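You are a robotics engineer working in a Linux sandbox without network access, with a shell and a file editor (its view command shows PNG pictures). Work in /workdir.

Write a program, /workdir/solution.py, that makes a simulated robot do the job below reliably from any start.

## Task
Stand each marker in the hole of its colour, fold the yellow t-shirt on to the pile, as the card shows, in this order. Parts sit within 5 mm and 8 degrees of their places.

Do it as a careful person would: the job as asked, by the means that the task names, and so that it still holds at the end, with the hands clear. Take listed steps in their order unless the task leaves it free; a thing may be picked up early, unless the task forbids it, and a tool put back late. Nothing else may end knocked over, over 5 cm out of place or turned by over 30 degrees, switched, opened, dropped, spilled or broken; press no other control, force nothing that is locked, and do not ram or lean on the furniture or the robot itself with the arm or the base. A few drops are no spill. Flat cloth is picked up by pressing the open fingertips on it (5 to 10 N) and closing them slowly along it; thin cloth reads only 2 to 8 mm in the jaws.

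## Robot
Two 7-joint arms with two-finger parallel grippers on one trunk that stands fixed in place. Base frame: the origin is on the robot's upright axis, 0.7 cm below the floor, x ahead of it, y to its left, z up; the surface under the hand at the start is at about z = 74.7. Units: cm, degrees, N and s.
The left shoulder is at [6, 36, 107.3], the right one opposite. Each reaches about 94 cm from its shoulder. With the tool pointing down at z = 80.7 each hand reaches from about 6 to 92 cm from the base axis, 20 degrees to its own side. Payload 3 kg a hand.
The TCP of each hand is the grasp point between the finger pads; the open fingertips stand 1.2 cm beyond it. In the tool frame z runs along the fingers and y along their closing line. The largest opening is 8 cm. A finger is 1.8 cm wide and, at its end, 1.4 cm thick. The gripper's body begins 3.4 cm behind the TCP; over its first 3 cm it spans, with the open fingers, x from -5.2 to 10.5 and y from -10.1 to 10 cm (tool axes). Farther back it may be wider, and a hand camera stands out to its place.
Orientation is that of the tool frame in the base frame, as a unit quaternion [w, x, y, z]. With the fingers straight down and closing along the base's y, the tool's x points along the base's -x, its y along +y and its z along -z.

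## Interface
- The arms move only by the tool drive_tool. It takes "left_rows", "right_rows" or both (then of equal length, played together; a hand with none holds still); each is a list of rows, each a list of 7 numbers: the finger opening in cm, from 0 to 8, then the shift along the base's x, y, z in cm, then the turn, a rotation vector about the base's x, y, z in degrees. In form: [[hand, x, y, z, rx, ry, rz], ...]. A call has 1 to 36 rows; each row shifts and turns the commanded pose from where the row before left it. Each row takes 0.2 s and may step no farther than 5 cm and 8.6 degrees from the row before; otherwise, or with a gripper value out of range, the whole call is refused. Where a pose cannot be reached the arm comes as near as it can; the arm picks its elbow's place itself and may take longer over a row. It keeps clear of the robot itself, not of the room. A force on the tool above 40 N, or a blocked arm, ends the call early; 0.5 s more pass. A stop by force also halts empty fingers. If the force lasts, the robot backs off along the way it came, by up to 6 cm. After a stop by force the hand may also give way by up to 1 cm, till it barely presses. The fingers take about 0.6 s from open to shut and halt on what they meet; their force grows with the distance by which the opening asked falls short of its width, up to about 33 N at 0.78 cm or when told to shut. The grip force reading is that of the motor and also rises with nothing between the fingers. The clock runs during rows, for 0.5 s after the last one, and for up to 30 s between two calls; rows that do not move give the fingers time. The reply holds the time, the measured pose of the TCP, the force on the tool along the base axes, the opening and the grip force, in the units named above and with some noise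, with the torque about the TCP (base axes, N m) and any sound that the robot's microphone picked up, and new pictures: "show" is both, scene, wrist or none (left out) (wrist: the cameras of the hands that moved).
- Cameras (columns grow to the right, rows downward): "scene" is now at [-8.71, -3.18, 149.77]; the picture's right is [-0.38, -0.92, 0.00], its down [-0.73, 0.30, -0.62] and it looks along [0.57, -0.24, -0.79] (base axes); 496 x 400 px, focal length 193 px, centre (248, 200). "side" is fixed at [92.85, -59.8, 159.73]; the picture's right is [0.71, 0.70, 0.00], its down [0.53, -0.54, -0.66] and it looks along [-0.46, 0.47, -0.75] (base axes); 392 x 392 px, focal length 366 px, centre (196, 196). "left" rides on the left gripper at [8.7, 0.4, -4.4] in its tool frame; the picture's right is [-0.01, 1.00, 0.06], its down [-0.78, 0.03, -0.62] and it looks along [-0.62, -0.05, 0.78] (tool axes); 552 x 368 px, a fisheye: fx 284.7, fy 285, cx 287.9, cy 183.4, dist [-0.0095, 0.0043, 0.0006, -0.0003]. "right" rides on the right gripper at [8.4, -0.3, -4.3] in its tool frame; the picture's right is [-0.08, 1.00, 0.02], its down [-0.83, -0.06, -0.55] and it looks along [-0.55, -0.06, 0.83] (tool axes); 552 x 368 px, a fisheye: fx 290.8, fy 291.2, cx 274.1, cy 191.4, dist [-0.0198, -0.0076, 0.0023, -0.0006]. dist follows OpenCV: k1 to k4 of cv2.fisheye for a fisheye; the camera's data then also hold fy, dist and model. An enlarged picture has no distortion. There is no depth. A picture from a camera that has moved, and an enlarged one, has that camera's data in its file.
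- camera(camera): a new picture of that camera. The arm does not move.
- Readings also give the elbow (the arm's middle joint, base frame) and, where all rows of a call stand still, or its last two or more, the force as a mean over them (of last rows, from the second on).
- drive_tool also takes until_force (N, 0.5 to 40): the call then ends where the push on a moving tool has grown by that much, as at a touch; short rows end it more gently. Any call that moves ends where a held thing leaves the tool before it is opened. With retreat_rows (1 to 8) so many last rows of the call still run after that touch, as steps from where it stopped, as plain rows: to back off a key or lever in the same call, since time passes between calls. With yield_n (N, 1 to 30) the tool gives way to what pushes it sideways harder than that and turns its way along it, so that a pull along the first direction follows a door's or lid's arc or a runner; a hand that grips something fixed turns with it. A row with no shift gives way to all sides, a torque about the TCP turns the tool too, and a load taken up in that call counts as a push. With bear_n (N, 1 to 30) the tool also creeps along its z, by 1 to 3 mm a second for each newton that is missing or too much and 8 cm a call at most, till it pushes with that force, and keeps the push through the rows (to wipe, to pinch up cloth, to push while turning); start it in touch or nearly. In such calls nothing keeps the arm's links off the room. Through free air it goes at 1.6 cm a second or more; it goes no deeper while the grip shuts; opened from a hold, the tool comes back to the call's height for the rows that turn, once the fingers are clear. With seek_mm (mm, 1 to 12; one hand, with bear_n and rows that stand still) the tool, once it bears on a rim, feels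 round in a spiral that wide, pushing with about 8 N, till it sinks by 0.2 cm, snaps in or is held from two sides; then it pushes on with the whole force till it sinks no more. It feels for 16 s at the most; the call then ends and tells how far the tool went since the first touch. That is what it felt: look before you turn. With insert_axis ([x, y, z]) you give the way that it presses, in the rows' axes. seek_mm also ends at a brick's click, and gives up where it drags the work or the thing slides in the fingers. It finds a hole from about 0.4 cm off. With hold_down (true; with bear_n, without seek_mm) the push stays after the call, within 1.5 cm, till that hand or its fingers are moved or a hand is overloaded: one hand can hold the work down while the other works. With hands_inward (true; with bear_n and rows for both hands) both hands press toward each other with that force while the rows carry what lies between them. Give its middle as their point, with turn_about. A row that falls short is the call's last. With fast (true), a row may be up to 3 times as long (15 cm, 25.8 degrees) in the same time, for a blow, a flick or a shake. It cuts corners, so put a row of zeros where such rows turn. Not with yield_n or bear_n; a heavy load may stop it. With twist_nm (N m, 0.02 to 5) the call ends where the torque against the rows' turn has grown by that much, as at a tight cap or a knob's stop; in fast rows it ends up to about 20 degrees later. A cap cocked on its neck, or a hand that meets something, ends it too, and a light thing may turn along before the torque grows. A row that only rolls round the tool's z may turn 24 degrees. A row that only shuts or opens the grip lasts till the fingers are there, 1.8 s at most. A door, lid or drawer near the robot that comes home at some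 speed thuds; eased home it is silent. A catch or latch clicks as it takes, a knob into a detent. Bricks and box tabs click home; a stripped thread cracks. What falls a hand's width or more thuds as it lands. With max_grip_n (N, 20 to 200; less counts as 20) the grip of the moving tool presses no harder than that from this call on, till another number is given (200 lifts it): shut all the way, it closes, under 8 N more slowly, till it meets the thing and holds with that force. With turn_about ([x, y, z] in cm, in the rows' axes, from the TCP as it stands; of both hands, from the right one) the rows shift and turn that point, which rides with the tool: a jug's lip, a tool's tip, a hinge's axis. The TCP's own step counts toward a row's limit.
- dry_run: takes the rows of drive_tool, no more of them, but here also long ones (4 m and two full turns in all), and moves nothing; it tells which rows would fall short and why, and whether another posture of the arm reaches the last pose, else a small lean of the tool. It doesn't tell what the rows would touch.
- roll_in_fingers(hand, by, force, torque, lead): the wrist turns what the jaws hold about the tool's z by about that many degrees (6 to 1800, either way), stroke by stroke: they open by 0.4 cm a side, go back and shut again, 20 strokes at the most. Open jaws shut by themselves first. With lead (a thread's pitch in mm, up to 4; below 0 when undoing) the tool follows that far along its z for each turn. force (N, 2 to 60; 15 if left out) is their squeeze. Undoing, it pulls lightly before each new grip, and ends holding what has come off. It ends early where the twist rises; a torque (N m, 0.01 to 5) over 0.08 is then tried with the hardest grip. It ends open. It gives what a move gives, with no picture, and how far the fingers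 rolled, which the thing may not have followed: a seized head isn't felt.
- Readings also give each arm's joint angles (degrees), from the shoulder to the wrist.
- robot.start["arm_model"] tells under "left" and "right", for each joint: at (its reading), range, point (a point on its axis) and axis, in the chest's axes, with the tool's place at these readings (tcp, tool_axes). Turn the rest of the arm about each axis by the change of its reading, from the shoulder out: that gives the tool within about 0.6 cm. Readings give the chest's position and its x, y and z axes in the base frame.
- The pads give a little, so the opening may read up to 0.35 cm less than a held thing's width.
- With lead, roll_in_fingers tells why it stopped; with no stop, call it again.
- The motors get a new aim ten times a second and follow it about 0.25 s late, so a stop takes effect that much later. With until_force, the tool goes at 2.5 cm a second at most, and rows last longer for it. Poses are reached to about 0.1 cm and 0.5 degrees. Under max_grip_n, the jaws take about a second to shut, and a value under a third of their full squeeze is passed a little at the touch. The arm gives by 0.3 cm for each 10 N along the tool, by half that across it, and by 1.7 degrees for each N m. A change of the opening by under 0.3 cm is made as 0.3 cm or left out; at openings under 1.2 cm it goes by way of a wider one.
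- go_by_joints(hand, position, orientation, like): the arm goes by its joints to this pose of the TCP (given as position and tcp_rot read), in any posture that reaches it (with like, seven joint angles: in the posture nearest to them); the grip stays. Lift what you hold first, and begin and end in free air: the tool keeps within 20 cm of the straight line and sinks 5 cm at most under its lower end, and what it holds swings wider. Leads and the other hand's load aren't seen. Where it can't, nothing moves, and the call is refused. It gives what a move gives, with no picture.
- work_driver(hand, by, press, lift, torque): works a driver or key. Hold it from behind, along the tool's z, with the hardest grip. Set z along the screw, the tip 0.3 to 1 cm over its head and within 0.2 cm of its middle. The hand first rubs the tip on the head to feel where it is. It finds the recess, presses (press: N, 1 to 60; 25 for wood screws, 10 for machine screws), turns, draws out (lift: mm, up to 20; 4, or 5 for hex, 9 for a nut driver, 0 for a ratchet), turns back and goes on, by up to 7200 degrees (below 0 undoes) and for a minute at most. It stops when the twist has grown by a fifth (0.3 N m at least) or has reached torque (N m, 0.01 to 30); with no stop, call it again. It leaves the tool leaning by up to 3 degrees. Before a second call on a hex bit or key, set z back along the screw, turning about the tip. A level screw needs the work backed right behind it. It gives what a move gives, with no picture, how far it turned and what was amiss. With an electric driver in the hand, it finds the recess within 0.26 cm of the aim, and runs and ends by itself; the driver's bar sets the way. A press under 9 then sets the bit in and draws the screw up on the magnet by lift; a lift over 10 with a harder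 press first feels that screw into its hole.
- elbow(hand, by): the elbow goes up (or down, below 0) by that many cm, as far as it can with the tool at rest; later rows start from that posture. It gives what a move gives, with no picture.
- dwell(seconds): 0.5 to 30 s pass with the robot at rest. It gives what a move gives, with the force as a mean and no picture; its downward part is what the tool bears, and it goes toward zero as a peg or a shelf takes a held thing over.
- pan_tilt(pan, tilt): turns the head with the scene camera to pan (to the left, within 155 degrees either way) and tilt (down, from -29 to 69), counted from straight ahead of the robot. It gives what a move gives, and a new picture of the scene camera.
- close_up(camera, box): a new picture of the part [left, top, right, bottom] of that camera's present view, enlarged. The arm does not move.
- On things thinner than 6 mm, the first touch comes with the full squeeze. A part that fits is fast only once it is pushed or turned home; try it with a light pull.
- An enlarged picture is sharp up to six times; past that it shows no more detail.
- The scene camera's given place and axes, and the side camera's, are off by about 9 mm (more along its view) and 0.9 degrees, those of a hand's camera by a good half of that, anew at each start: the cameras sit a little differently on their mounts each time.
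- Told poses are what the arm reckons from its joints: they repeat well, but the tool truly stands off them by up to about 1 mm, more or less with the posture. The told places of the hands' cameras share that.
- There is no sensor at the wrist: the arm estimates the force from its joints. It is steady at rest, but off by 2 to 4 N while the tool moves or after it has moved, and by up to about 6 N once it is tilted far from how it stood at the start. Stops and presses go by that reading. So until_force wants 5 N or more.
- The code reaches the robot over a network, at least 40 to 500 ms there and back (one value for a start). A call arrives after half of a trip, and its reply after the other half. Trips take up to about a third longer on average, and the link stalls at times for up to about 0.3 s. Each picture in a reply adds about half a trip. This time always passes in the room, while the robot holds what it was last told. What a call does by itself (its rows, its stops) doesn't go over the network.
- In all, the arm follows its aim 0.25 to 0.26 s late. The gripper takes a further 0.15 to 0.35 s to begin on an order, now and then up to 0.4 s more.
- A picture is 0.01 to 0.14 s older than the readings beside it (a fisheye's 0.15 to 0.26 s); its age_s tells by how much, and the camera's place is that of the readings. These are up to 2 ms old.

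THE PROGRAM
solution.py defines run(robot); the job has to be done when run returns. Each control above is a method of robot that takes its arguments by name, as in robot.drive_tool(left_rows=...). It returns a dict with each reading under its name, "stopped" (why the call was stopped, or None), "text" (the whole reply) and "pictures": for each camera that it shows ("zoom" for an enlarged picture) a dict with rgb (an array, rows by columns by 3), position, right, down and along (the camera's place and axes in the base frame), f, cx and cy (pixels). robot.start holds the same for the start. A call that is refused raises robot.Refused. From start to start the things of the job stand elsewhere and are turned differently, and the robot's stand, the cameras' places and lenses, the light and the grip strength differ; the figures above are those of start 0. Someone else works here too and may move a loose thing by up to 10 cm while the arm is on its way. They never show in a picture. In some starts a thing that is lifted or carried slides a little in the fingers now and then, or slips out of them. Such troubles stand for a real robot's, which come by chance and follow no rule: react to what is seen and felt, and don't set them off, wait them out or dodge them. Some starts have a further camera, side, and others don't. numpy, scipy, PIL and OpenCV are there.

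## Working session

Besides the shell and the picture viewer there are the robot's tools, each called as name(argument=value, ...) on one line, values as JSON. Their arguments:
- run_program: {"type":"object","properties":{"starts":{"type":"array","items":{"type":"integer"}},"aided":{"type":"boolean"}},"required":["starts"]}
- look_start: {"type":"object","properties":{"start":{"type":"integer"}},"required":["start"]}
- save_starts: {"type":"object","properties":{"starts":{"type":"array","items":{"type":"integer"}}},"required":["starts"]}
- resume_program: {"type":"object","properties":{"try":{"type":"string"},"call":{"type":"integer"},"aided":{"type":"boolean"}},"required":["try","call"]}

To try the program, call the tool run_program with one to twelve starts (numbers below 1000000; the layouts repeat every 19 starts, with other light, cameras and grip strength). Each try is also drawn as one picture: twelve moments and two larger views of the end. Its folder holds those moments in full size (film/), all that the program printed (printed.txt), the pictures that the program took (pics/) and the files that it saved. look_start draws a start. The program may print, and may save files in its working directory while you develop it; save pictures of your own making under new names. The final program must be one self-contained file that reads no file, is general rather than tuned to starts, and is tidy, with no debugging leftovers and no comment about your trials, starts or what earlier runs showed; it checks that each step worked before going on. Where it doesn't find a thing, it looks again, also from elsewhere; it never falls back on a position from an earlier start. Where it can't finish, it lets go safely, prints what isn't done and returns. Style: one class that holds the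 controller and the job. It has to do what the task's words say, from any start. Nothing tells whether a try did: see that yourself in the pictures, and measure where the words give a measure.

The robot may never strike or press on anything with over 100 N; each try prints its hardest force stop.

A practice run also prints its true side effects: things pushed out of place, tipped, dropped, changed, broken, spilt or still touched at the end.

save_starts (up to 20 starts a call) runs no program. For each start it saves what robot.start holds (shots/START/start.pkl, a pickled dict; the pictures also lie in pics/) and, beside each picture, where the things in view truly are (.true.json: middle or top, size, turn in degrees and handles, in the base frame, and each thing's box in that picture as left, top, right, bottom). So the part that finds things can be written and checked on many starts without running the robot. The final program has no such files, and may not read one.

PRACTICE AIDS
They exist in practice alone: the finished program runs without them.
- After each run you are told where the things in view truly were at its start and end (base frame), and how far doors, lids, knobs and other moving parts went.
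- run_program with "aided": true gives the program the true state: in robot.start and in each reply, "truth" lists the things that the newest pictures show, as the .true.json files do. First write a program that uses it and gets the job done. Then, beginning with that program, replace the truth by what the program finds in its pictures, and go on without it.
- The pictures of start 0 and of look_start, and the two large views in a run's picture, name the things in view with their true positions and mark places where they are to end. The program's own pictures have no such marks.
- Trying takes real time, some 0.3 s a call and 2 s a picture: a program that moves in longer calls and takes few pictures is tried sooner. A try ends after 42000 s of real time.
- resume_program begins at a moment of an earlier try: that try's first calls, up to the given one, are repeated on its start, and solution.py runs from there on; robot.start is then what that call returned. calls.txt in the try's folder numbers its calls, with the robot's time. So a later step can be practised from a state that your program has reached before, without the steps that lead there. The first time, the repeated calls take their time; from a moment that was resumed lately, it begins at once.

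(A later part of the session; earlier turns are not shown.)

```bash
cd /workdir && cat dev/t5.py; cat dev/util.py; cat dev/kin.py | head -80; cat dev/ed.py; cat dev/fake.py
```

```text
from util import *; from lib import *; import time,pickle
np.set_printoptions(precision=1,suppress=True)
ims=[];L=[]
for r in sorted(glob.glob('../runs/021*')):
    j=job_of(r); g=j.map_grid; im=sample(remounted(j.head,j.mount['scene']),g); im[...,0]=np.maximum(im[...,0],np.clip(j.heights*40,0,255))
    bp=j.best_place
    def spy(*a): o=bp(*a); print(round(o[0],1),o[1],o[2],end=' | '); return o
    j.best_place=spy; print(r[-7:],j.middle,end=' ')
    e,f=j.folding_place(); draw_lay(im,g,np.array([*(e-19.2*heading(f)),f+180,1,0,99]),(0,0,255)); print()
    ims.append(im[:,:270]); L.append(r[-7:])
sheet(ims,6,labels=L)
import json,glob,sys,os
import numpy as np, cv2
from PIL import Image
def load(f):
    f=f.replace('.png','')
    c=json.load(open(f+'.json'))
    for k in ('position','right','down','along','dist'):
        if k in c: c[k]=np.array(c[k],float)
    c['rgb']=np.array(Image.open(f+'.png').convert('RGB'))
    return c
def sheet(ims,n,out='/workdir/tmp/a.png',labels=None):
    ims=[np.dstack([i]*3) if i.ndim==2 else i for i in ims]
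    h=max(i.shape[0] for i in ims);w=max(i.shape[1] for i in ims)
    M=np.zeros((h*((len(ims)+n-1)//n),w*min(n,len(ims)),3),np.uint8)
    for k,i in enumerate(ims):
        M[k//n*h:k//n*h+i.shape[0],k%n*w:k%n*w+i.shape[1]]=i
        if labels: cv2.putText(M,str(labels[k]),(k%n*w+2,k//n*h+12),0,.42,(255,255,255),1)
    Image.fromarray(M).save(out)
def offline(run):
    """Job after the survey, rebuilt from a run's pictures."""
    import lib,pickle
    from lib import at,remounted,HANDS
    fs=[f for f in sorted(glob.glob(run+'/pics/*.png')) if '/000_' not in f]
    P=[load(f) for f in fs[:16]]
    j=lib.Job.__new__(lib.Job); j.mount={n:np.zeros(6) for n in HANDS+('scene',)}; j.table=74.2
    class R:
        def pan_tilt(s,**k): return {'pictures':{'scene':P.pop(0)}}
        def close_up(s,**k): return {'pictures':{'zoom':P.pop(0)}}
        def camera(s,camera): return {'pictures':{camera:P.pop(0)}}
    j.robot=R(); j.park=j.move=j.travel=j.feel_table=lambda *a,**k:True
    keep=P[2]
    j.survey(); P[:]=[keep]
    return j
def job_of(run):
    import lib,pickle
    j=lib.Job.__new__(lib.Job); j.__dict__.update(pickle.load(open(sorted(glob.glob(run+'/state_*.pkl'),key=os.path.getmtime)[0],'rb'))); return j
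def draw_lay(im,g,lay,col):
    import lib
    for f in lib.flaps(lay): cv2.polylines(im,[np.round(lib.grid_pixels(g,f)).astype(np.int32)],True,col,1)
import pickle, numpy as np
from scipy.spatial.transform import Rotation
from scipy.optimize import least_squares
from base import *
M=pickle.load(open('/workdir/shots/0/start.pkl','rb'))['arm_model']
def rod(a,t):
    K=np.array([[0,-a[2],a[1]],[a[2],0,-a[0]],[-a[1],a[0],0]]); return np.eye(3)+np.sin(t)*K+(1-np.cos(t))*K@K
def fk(h,q):
    m=M[h]; R=np.eye(3); t=np.array([0,0,107.3]); P=[];A=[]
    for i in range(7):
        a=unit(m['axis'][i]); p=np.array(m['point'][i]); r=rod(a,np.radians(q[i]-m['at'][i]))
        P.append(R@p+t);A.append(R@a)
        t=t+R@(p-r@p); R=R@r
    return R@m['tcp']+t, R@np.array(m['tool_axes']).T, np.array(P),np.array(A)
def ik(h,p,R,q0,it=60):
    rg=np.array(M[h]['range']); q=np.array(q0,float)
    for k in range(it):
        t,r,P,A=fk(h,q)
        e=np.r_[(p-t)/30,Rotation.from_matrix(R@r.T).as_rotvec()]
        J=np.r_[np.cross(A,t-P).T/30,A.T]
        Ji=J.T@np.linalg.inv(J@J.T+1e-3*np.eye(6))
        g=np.maximum(0,rg[:,0]+30-q)-np.maximum(0,q-rg[:,1]+30); 
        dq=np.degrees(Ji@e)+(np.eye(7)-Ji@J)@g*(0.3 if k<it-10 else 0)
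        q=np.clip(q+dq/max(1,abs(dq).max()/15),rg[:,0],rg[:,1])
    return q,np.linalg.norm(e)*30,np.minimum(q-rg[:,0],rg[:,1]-q).min()
import re
def sub(f,a,b):
    f='/workdir/src/'+f+'.py'; p=open(f).read(); assert p.count(a)==1,(f,a,p.count(a)); open(f,'w').write(p.replace(a,b))
def subdef(f,name,new):
    f='/workdir/src/'+f+'.py'; p=open(f).read(); m=re.search(r'^( *)def '+name+r'\(.*?(?=\n\n+\1(def |# -|[A-Z#])|\Z)',p,re.S|re.M); assert m,name
    rest=p[m.end():]
    if not new: open(f,'w').write((p[:m.start()]+rest.lstrip('\n')).rstrip('\n')+'\n'); return
    open(f,'w').write(p[:m.start()]+new.strip('\n')+('\n' if not rest else '')+rest)
# runs the rehearsal in solution.py against a perfect robot
import sys; sys.path.insert(0,'/workdir'); import os; os.chdir('/workdir/tmp')
from util import *
import solution as S, pickle
from solution import *
class R:
    class Refused(Exception): pass
    def __init__(s,n): s.start=pickle.load(open(f'/workdir/shots/{n}/start.pkl','rb')); s.now={k:v for k,v in s.start.items() if k!='pictures'}; s.now['stopped']=None; s.now['text']=''
    def drive_tool(s,**k):
        for h in HANDS:
            rows=k.get(h+'_rows'); assert rows is None or 0<len(rows)<=36
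            for r in rows or []:
                assert norm(r[1:4])<=5 and norm(r[4:])<=8.6,r
                s.now[h+'_position']=(np.array(s.now[h+'_position'])+r[1:4]).round(2).tolist(); q=s.now[h+'_tcp_rot']
                q=(Rotation.from_rotvec(r[4:],degrees=True)*Rotation.from_quat(q[1:]+q[:1])).as_quat().tolist(); s.now[h+'_tcp_rot']=q[3:]+q[:3]
        return dict(s.now)
    def go_by_joints(s,hand,position,orientation,like): s.now[hand+'_position']=position; s.now[hand+'_tcp_rot']=orientation; return dict(s.now)
for n in sys.argv[1:]:
    d=job_of(f'/workdir/runs/021_start{n}').__dict__; d.pop('aim')
    S.Job.survey=lambda j:j.__dict__.update(d); S.Job.find_holes=S.Job.look_at_pile=lambda j:0
    S.run(R(n)); print('ok',n)
```

```bash
cd /workdir/dev && python3 t5.py
```

```text
_start0 [51.8 -8.7] 10.6 [57.6  7.5] 55 | 16.4 [ 61.3 -14.7] -30 | 
_start1 [ 51.8 -18.2] 16.8 [59.6 -3.6] 45 | 34.5 [ 61.2 -23.9] -35 | 
start11 [ 49.  -18.1] 13.1 [57.3 -0.3] 50 | 16.1 [ 60.4 -21.3] -30 | 
start12 [ 52.2 -13.7] 24.0 [66.8 -0.1] 45 | 49.0 [ 68.5 -18.8] -30 | 
start16 [53.  20.8] 27.9 [67.3 18.2] 30 | 17.0 [61.9 -2.2] -60 | 
_start2 [51.8  3.8] 7.5 [62.3 11.8] 30 | 10.1 [ 57.8 -14.4] -60 | 
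_start3 [51.8 -4.7] 11.6 [61.4 10.5] 55 | 18.3 [ 66.1 -12.7] -30 | 
_start4 [51.  -1.5] 5.6 [57.  10.9] 60 | 5.7 [ 61.1 -14.6] -40 | 
_start5 [52.2 14.5] 11.0 [61.7 19.5] 30 | 8.7 [57.   0.2] -55 | 
_start6 [57.  10.7] 32.1 [70.4 15.8] 30 | 17.6 [65.  -2.7] -60 | 
_start7 [52.2  4.9] 2.1 [62.6 12.6] 35 | 1.4 [60.5 -8.2] -50 | 
_start8 [53.4 -6.9] 5.6 [61.1  8.3] 55 | 8.1 [ 65.8 -13.9] -30 | 
```

View /workdir/tmp/a.png

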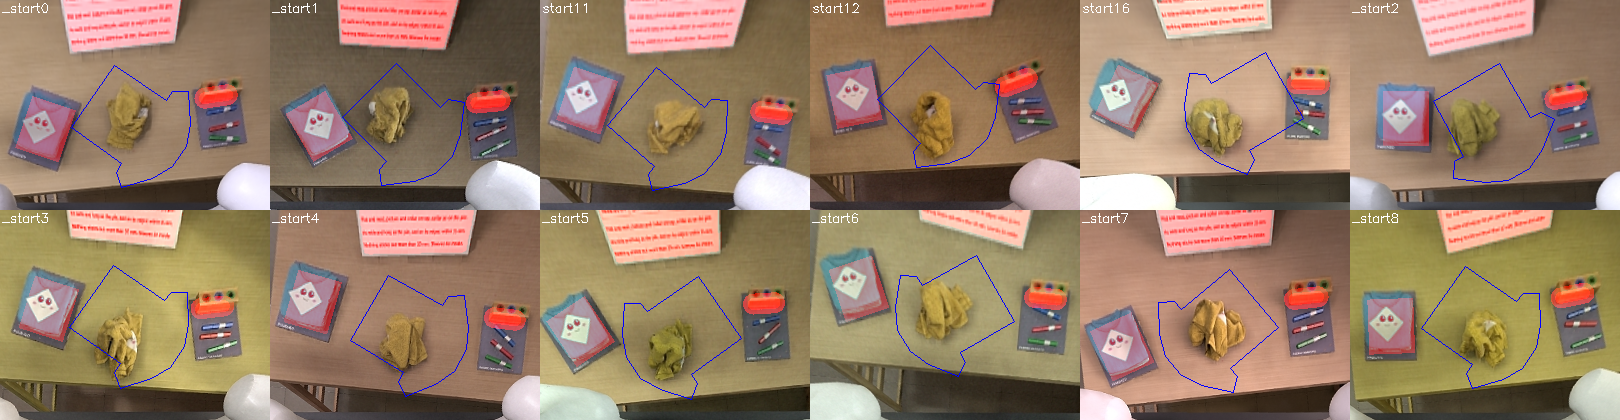

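View /workdir/start0/pics/000_side.png

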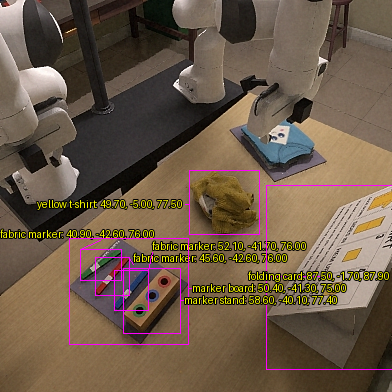

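```bash
cd /workdir && grep -E "^#(4[0-9]|5[0-9]|6[0-9]) " runs/023_start2/log.txt | sed -E 's/ F\[[^]]*\]//g; s/real=[0-9]* //; s/drive_tool //' | cut -c1-230; cat src/p3.py
```

```text
#40 t=83.3 hang_up<spread_by_hem<<lambda> l[51.8, 18.21, 119.62] gap0.0 q[74, -19, -46, 114, -14, 80, -58] r[51.77, -10.45, 119.47] gap0.0 q[3, -8, 24, 109, 4, 78, -64] 
#41 t=91.1 carry<lay_out<<lambda> l[55.33, 23.91, 83.13] gap0.0 q[49, 22, -33, 135, 25, 29, -64] r[69.23, -0.29, 83.06] gap0.0 q[18, 50, 16, 81, -15, 51, -82] 
#42 t=93.2 let_go<lay_out<<lambda> l[55.33, 24.02, 93.58] gap3.49 q[55, 6, -41, 135, 6, 41, -51] r[69.22, -0.25, 93.49] gap3.49 q[16, 41, 18, 80, -13, 61, -84] 
#43 t=97.4 travel<park<let_go l[29.98, 48.14, 120.02] gap7.99 q[17, -62, -25, 142, -22, 96, 2] r[29.95, -48.02, 119.86] gap7.97 q[-20, -54, -4, 144, -4, 89, -22] 
#44 t=103.2 travel<pinch<fold_side l[56.28, 23.14, 83.08] gap2.7 q[130, -43, -118, 129, -58, 45, -112] r[27.42, 15.18, 82.94] gap2.66 q[-46, -47, 122, 129, 55, 26, 22] 
#45 t=104.3 pinch<fold_side<<lambda> l[56.29, 23.14, 83.09] gap0.0 q[130, -43, -118, 129, -58, 45, -112] r[27.42, 15.19, 82.94] gap0.0 q[-46, -47, 122, 129, 55, 26, 22] 
#46 t=106.7 carry<fold_side<<lambda> l[59.74, 17.05, 83.13] gap0.0 q[141, -48, -121, 119, -57, 49, -109] r[37.68, -2.6, 82.94] gap0.0 q[-65, -30, 128, 146, 71, 9, -16] 
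#47 t=109.3 let_go<fold_side<<lambda> l[60.52, 15.71, 93.67] gap3.49 q[135, -41, -108, 116, -47, 58, -114] r[38.44, -3.91, 93.51] gap3.49 q[-29, -31, 84, 152, 49, 25, -1] 
#48 t=114.6 travel<park<let_go l[30.08, 48.11, 120.08] gap7.99 q[20, -63, -26, 142, -24, 97, 4] r[30.03, -48.08, 119.93] gap7.79 q[-34, -54, 5, 144, 4, 90, -32] 
#49 t=120.2 travel<pinch<fold_side l[69.2, 1.19, 83.22] gap2.7 q[50, 52, -28, 82, 28, 53, -120] r[47.93, -20.14, 83.98] gap2.7 q[0, 13, 29, 150, 70, 0, -87] 
#50 t=121.3 pinch<fold_side<<lambda> l[69.21, 1.19, 83.22] gap0.0 q[50, 52, -28, 82, 28, 53, -120] r[47.92, -20.13, 83.98] gap0.0 q[0, 13, 29, 150, 70, 0, -87] 
#51 t=123.9 carry<fold_side<<lambda> l[65.71, 7.13, 83.16] gap0.0 q[52, 43, -30, 99, 28, 46, -126] r[37.42, -2.0, 83.0] gap0.0 q[26, 22, 34, 139, 96, -17, -87] 
#52 t=126.7 let_go<fold_side<<lambda> l[65.0, 8.38, 93.68] gap3.49 q[42, 27, -19, 103, 11, 52, -117] r[36.63, -0.75, 93.54] gap3.49 q[-3, 21, 66, 127, 131, -32, -126] 
#53 t=128.3 travel<park<let_go l[58.85, 15.37, 98.36] gap4.34 q[47, 10, -26, 121, 6, 50, -94] r[35.68, -8.24, 97.69] gap4.3 q[-44, 5, 93, 131, 164, -32, -157] 
#54 t=129.7 travel<park<let_go l[56.73, 17.77, 99.84] gap7.04 q[47, 4, -28, 126, 2, 51, -85] r[35.52, -8.73, 97.91] gap7.0 q[-53, 6, 102, 132, 163, -33, -156] 
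#55 t=131.0 travel<park<let_go l[55.19, 19.47, 100.99] gap7.34 q[47, -1, -28, 129, 0, 52, -78] r[35.46, -9.28, 98.06] gap7.31 q[-61, 6, 109, 133, 163, -33, -156] 
#56 t=132.3 travel<park<let_go l[53.6, 21.12, 102.19] gap7.04 q[46, -6, -28, 132, -3, 53, -72] r[35.39, -9.76, 98.2] gap7.0 q[-67, 6, 116, 134, 163, -33, -155] 
#57 t=133.7 travel<park<let_go l[52.36, 22.62, 103.14] gap7.43 q[45, -10, -28, 134, -6, 54, -66] r[35.26, -10.28, 98.4] gap7.4 q[-76, 6, 124, 134, 164, -33, -157] 
#58 t=137.2 travel<park<let_go l[30.0, 48.05, 119.99] gap7.99 q[6, -58, -20, 143, -16, 93, -5] 
#59 t=138.8 travel<park<let_go r[35.23, -10.85, 98.53] gap7.99 q[-81, 7, 128, 135, 164, -33, -157] 
#60 t=139.6 travel<park<let_go r[35.12, -11.24, 98.62] gap7.99 q[-87, 8, 134, 136, 164, -33, -157] 
#61 t=140.3 travel<park<let_go r[35.1, -11.69, 98.71] gap7.99 q[-88, 8, 134, 136, 163, -33, -156] 
#62 t=141.1 travel<park<let_go r[34.96, -12.09, 98.92] gap7.99 q[-94, 9, 141, 137, 164, -33, -156] 
#63 t=141.8 travel<park<let_go r[34.97, -12.49, 98.99] gap7.99 q[-95, 9, 141, 138, 163, -33, -155] 
#64 t=146.7 go_by_joints unwind<park<let_go r[29.95, -48.01, 119.98] gap7.99 q[-26, -53, -1, 144, 0, 90, -26] 
#65 t=151.8 travel<pinch<fold_hem_up l[57.89, 17.32, 83.02] gap3.6 q[33, 23, -12, 131, 38, 20, -72] r[64.86, 5.26, 83.07] gap3.6 q[16, 49, 20, 85, -3, 48, -88] 
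#66 t=153.0 pinch<fold_hem_up<<lambda> l[57.88, 17.32, 83.03] gap0.0 q[33, 23, -12, 131, 38, 20, -72] r[64.85, 5.26, 83.08] gap0.0 q[16, 49, 20, 85, -3, 48, -88] 
#67 t=156.1 carry<fold_hem_up<<lambda> l[25.71, -1.24, 83.01] gap0.0 q[75, 9, -8, 159, 18, 0, -12] r[32.61, -13.43, 83.06] gap0.0 q[0, 1, 40, 162, 33, 22, -111] 
#68 t=158.8 let_go<fold_hem_up<<lambda> l[23.13, -2.7, 93.51] gap3.49 q[97, -13, -34, 158, -22, 21, 23] r[30.02, -14.78, 93.55] gap3.49 q[3, -25, 35, 160, 31, 56, -105] 
#69 t=163.4 travel<park<let_go l[29.87, 48.13, 120.01] gap7.99 q[43, -76, -34, 140, -35, 109, 21] r[30.01, -48.0, 120.12] gap7.99 q[-49, -56, 14, 143, 11, 91, -41] 

    # ------------------------------------------------------------- markers

    def rings_in(self, cam, z, colours=COLOURS):
        """The middles of the coloured rings that a picture shows at the height z."""
        grid = level_plane(self.board_spot + [6, 0], z, (22, 22), 0.1)
        image = sample(cam, grid)
        radius = np.hypot(*np.mgrid[-24:25, -24:25]) * 0.1
        ring, hole, rim = (1.0 < radius) & (radius < 1.4), radius < 0.65, (1.95 < radius) & (radius < 2.4)
        kernel = ring / ring.sum() - hole / hole.sum() - rim / rim.sum()
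        rings = {}
        for colour in colours:
            mask = colour_mask(image, colour)
            score = cv2.filter2D(mask.astype(np.float32), -1, kernel)
            if score.max() > 0.4:
                mask &= norm(grid - grid.reshape(-1, 3)[score.argmax()]) < 2.2
                moments = cv2.moments(cv2.convexHull(np.argwhere(blobs(mask)[0]).astype(np.int32)))
                rings[colour] = grid_points(grid, np.array([moments["m01"], moments["m10"]]) / moments["m00"])
        return rings

    def find_holes(self):
        """Places the stand's holes from the survey's pictures."""
        cams = self.views["right"] + [self.head_picture_of(at(self.board_spot, self.table + 2), 21)]
        rings = [self.rings_in(cam, self.table + 4.8) for cam in cams]
        seen = np.array([[c in found for c in COLOURS] for found in rings], float)
        if seen.sum(0).min() < 2:
            raise RuntimeError("the stand's holes are not to be seen")
        pixels = [project(cam, [found.get(c, UP) for c in COLOURS]) for cam, found in zip(cams, rings)]
        holes, _ = triangulate(cams, pixels, seen)
        holes[:, 2] = np.clip(holes[:, 2].mean(), self.table + 4.2, self.table + 5.4)
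        self.holes = dict(zip(COLOURS, holes))

    def stands(self, cam, colour):
        """Whether the marker is seen upright in its hole."""
        hole = self.holes[colour]
        sideways = unit(np.cross(UP, hole - cam["position"]))
        mask = colour_mask(sample(cam, plane(hole + 5 * UP, UP, sideways, (2, 1.6), 0.1)), colour)
        return np.mean((mask.sum(1) > 8) & (mask.sum(1) < 23)) > 0.9

    def marker_in(self, cam, colour, centre, half):
        """The two ends of a marker that lies near centre, or None."""
        grid = level_plane(centre, self.table + 1.2, (half, half), max(0.08, half / 250))
        mask = colour_mask(sample(cam, grid), colour)
        hole = self.holes[colour]
        return bar_of(grid, mask & (norm(to_height(cam, grid, hole[2]) - hole) > 2.1))

    def look_at_markers(self):
        """Returns the ends of the markers that do not stand yet (None if not found)."""
        self.park("right")
        cam = self.head_picture_of(np.mean(list(self.holes.values()), 0), 17)
        empty = self.rings_in(cam, self.holes["red"][2])
        todo = [c for c in COLOURS if c in empty or not self.stands(cam, c)]
        for colour, ring in empty.items():
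            if norm(ring - self.holes[colour]) > 0.25 and not self.stands(cam, colour):
                self.holes[colour] = ring
        todo = [c for c in todo if not self.stands(cam, c)]
        lying = dict.fromkeys(sorted(todo, key=lambda c: -self.holes[c][1]))
        for half in (32, 55):
            if any(ends is None for ends in lying.values()):
                cam = self.head_picture_of(at(self.board_spot, self.table), half)
                for colour in [c for c in lying if lying[c] is None]:
                    lying[colour] = self.marker_in(cam, colour, self.board_spot, half)
        for shift, yaw in (((14, 0), 150), ((-8, -8), 0), ((0, 16), 60), ((0, -24), 60)):
            if any(ends is None for ends in lying.values()):
                spot = at(self.board_spot + shift, self.table)
                self.travel({"right": self.viewpoint(spot, 38, yaw, 20)}, rest=3)
                cam = self.hand_picture("right")
                for colour in [c for c in lying if lying[c] is None]:
                    lying[colour] = self.marker_in(cam, colour, spot, 28)
        return lying

    def handy(self, ends, others):
        """Whether the leaning hand has room to take this marker near its cap."""
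        frame = axes(bearing(ends[1] - ends[0]))
        grasp = ends[1, :2] - 2.3 * frame[0]
        along, across = ((np.array(list(self.holes.values()))[:, :2] - grasp) @ frame.T).T
        return (not np.any((along > -15) & (along < 20) & (np.abs(across) < 13.8))
                and abs(bearing(frame[0])) < 125 and self.leeway(grasp, others) > 3.9)

    def leeway(self, point, others):
        return min([norm(np.linspace(*ends, 25)[:, :2] - point).min() for ends in others] + [50])

    def take_marker(self, colour, ends, tilt, others):
        """Takes a lying marker: near its cap if the hand leans, else near its middle.

        Returns its ends as they lay, or None if it is not in the hand.
        """
        grasp = None
        for _ in range(5):
            cap = unit((ends[1] - ends[0])[:2])
            if tilt:
                point, yaw = ends[1, :2] - 2.0 * cap, bearing(cap)
            else:
                points = [ends.mean(0)[:2] + s * cap for s in (0, 1, -1, 2, -2)]
                point = max(points, key=lambda p: min(self.leeway(p, others), 3.8))
                yaw = near(bearing(cap), 10 if grasp is None else grasp[3], 180)
            raised = grid_values(self.map_grid, self.board, point + box_points((-1.5, 1.5), (-1.5, 1.5)))
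            floor = self.table + 0.6 * (raised.max() > 0.5)
            new = pose(at(point, floor + (1.55 if tilt else 1.4)), yaw, tilt, grip=2.6)
            if grasp is not None and norm(new[:2] - grasp[:2]) < 1.0 and abs(new[3] - grasp[3]) < 8:
                break
            hover = new + pose(at(-(2.0 if tilt else -2.0) * heading(yaw), 9), grip=5.4)
            if not self.travel({"right": hover}, rest=2):
                return None
            grasp = new
            cam = self.hand_picture("right")
            ends = self.marker_in(cam, colour, ends.mean(0), 16)
            if ends is None:
                return None
            ends = to_height(cam, ends, floor + 0.75)
        else:
            return None
        above = new + pose(2.6 * UP)
        self.move({"right": above}, step=2.5, rest=1)
        self.trim({"right": above})
        if not self.move({"right": new}, step=0.5, until_force=8):
            self.move({"right": self.changed("right", 0.2 * UP)})
        self.move({"right": self.changed("right", grip=0)}, step=0.4, rest=3)
        self.taken_at = self.aim["right"].copy()
        if 1.0 < self.gap("right") < 2.0:
            self.move({"right": self.changed("right", 3 * UP)}, step=1.5)
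        if 1.0 < self.gap("right") < 2.0:
            return ends
        self.move({"right": [self.changed("right", grip=2.8), self.changed("right", 5 * UP, grip=2.8)]}, step=1)
        return None

    def free_place(self, others):
        """Where on the bare table a marker would lie handy: its middle and its way."""
        grid = self.map_grid
        bare = signed_distance(self.bare, 0.4)
        low = signed_distance(morph(self.bare | (self.board > 0), cv2.MORPH_CLOSE, 4)
                              | (grid[..., 0] < 36), 0.4)
        spots = box_points((38, 66), (self.board_spot[1] - 40, self.board_spot[1] + 25), 1.5)
        for spot in spots[np.argsort(norm(spots - self.board_spot + [4, 10]))]:
            for way in (0, -30, 30, -60, 60):
                frame = axes(way)
                ends = spot + np.outer([-6, 6], frame[0])
                if (grid_values(grid, bare, np.linspace(*ends, 7)).min() > 3.5
                        and grid_values(grid, low, spot + box_points((2, 13), (-11, 11), 2) @ frame).min() > 0
                        and min(self.leeway(p, others) for p in np.linspace(*ends, 7)) > 4.8
                        and self.handy(ends, others) and self.handy(ends + [1, 1], others)):
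                    return spot, way
        raise RuntimeError("there is no free place to lay a marker down")

    def shift_marker(self, colour, ends, others):
        """Lays a marker where the leaning hand can take it."""
        spot, way = self.free_place(others)
        ends = self.take_marker(colour, ends, 0, others)
        if ends is None:
            return
        cap = unit((ends[1] - ends[0])[:2])
        point = spot + heading(way) * ((self.taken_at[:2] - ends.mean(0)[:2]) @ cap)
        yaw = near(self.taken_at[3] + way - bearing(cap), bearing(point - [6, -36]) + 45)
        away = -4 * heading(self.stand_angle()) if self.leeway(self.taken_at[:2], [self.row()]) < 9 else (0, 0)
        height = self.table + (15 if self.standing else 5.5)
        down = pose(at(point, self.table + 1.5), yaw)
        if self.move({"right": [self.changed("right", z=height), self.changed("right", at(away, 0), z=height),
                                pose(at(point, height), yaw), down + pose(UP)]}, step=3):
            self.move({"right": down}, step=0.4, until_force=8)
        self.move({"right": self.changed("right", grip=3)}, step=0.7, rest=2)

    def row(self):
        holes = sorted(self.holes.values(), key=lambda hole: hole[1])
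        return np.array([holes[0], holes[-1]])

    def stand_angle(self):
        return bearing(self.row()[1] - self.row()[0]) - 90

    def marker_in_hand(self, colour):
        """The held marker's foot and its upward axis, in the tool frame."""
        hand = self.measured("right")
        tool = tool_axes(hand[3:6])
        cam = self.head_picture_of(hand[:3] - 4 * UP, 11)
        upward = unit(UP - tool[2, 1] * tool[:, 1])
        grid = plane(hand[:3] - 7.5 * upward, upward, np.cross(upward, tool[:, 1]), (5.5, 7), 0.06)
        parts = [grid[b] for b in blobs(colour_mask(sample(cam, grid), colour), 300)[:3]]
        if not parts:
            return None
        points = np.concatenate(parts)
        middle = points.mean(0)
        axis = np.linalg.svd(points - middle, full_matrices=False)[2][0]
        axis *= np.sign(axis[2])
        low, high = np.percentile((points - middle) @ axis, [0.2, 99.8])
        shaft = points[np.abs((points - middle) @ axis - (low + high) / 2) < (high - low) / 2 - 1.0]
        if high - low < 5 or len(shaft) < 200:
            return None
        sideways = np.cross(axis, tool[:, 1])
        slope, offset = np.polyfit((shaft - middle) @ axis, (shaft - middle) @ sideways, 1)
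        sight = unit(middle - cam["position"])
        low += 0.5 * abs(sight @ axis) / np.sqrt(1 - (sight @ axis) ** 2)
        foot = middle + low * axis + (offset + slope * low) * sideways
        return (foot - hand[:3]) @ tool, unit(axis + slope * sideways) @ tool

    def insert_marker(self, colour):
        """Turns the held marker upright, lowers it into its hole and lets go."""
        hole = self.holes[colour]
        for _ in range(4):
            shown = pose(hole + [-2, -3, 21], bearing(hole[:2] - [6, -36]) + 95, MARKER_TILT - 90)
            self.move({"right": self.changed("right", z=max(self.aim["right"][2], self.table + 26))}, step=3.5)
            if not self.unwind("right", shown + pose(4 * UP)):
                self.move({"right": self.changed("right", yaw=shown[3])})
            self.move({"right": shown}, step=3.5, rest=2)
            held = self.marker_in_hand(colour) if self.gap("right") > 0.9 else None
            if held is None:
                break
            foot, axis = held
            tilt = float(np.clip(-np.degrees(np.arctan2(-axis[0], -axis[2])), -75, -30))
            angles = [self.stand_angle() + 135, tilt, 0]
            tool = tool_axes(angles)
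            if (tool @ axis)[2] < 0.995 or -(tool @ foot)[2] < 6.5:
                break
            entry = pose(hole - tool @ foot, *angles)
            self.move({"right": [entry + pose(10 * UP), entry + pose(0.9 * UP)]}, step=3, rest=1)
            if not self.trim({"right": entry + pose(0.9 * UP)}, 0.08) or self.gap("right") < 0.9:
                continue
            lowest = entry[2] + (tool @ [10.5, 0, -3.4])[2]
            depth = min(2.8, lowest - self.table - 1.3)
            self.move({"right": entry - pose(depth * UP)}, step=0.3, until_force=6)
            if entry[2] - self.measured("right")[2] > 1.3:
                self.move({"right": self.changed("right", grip=3.0)}, step=0.5, rest=3)
                back = at(-4 * heading(angles[0]), 1.5)
                self.move({"right": [self.changed("right", back), self.changed("right", back + 12 * UP)]}, step=2.5)
                return
        self.lay_marker_down()

    def lay_marker_down(self):
        """Puts a marker that did not go in back on the table."""
        if self.gap("right") > 0.9:
            spot, way = self.free_place(self.lying_about)
            down = pose(at(spot + 4 * heading(way), self.table + 1.6), way, MARKER_TILT)
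            self.travel({"right": down + pose(6 * UP)}, clear=24)
            self.move({"right": down}, step=0.5, until_force=6)
        self.move({"right": self.changed("right", grip=3)}, step=0.7, rest=2)

    def stand_markers(self):
        """Fills the holes from left to right; the hand then never meets a standing marker."""
        self.find_holes()
        for _ in range(18):
            lying = self.look_at_markers()
            self.standing = len(COLOURS) - len(lying)
            found = {c: ends for c, ends in lying.items() if ends is not None}
            if not found:
                break
            others = {c: [ends for k, ends in found.items() if k != c] for c in found}
            awkward = [c for c in found if not self.handy(found[c], [])]
            colour = min(awkward, key=lambda c: self.leeway(found[c].mean(0)[:2], [self.row()]),
                         default=next(iter(found)))
            self.lying_about = others[colour]
            if not self.handy(found[colour], others[colour]):
                self.shift_marker(colour, found[colour], others[colour])
            elif self.take_marker(colour, found[colour], MARKER_TILT, others[colour]) is not None:
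                self.insert_marker(colour)
        else:
            lying = self.look_at_markers()
        return [f"the {colour} marker does not stand in its hole" for colour in lying]
```

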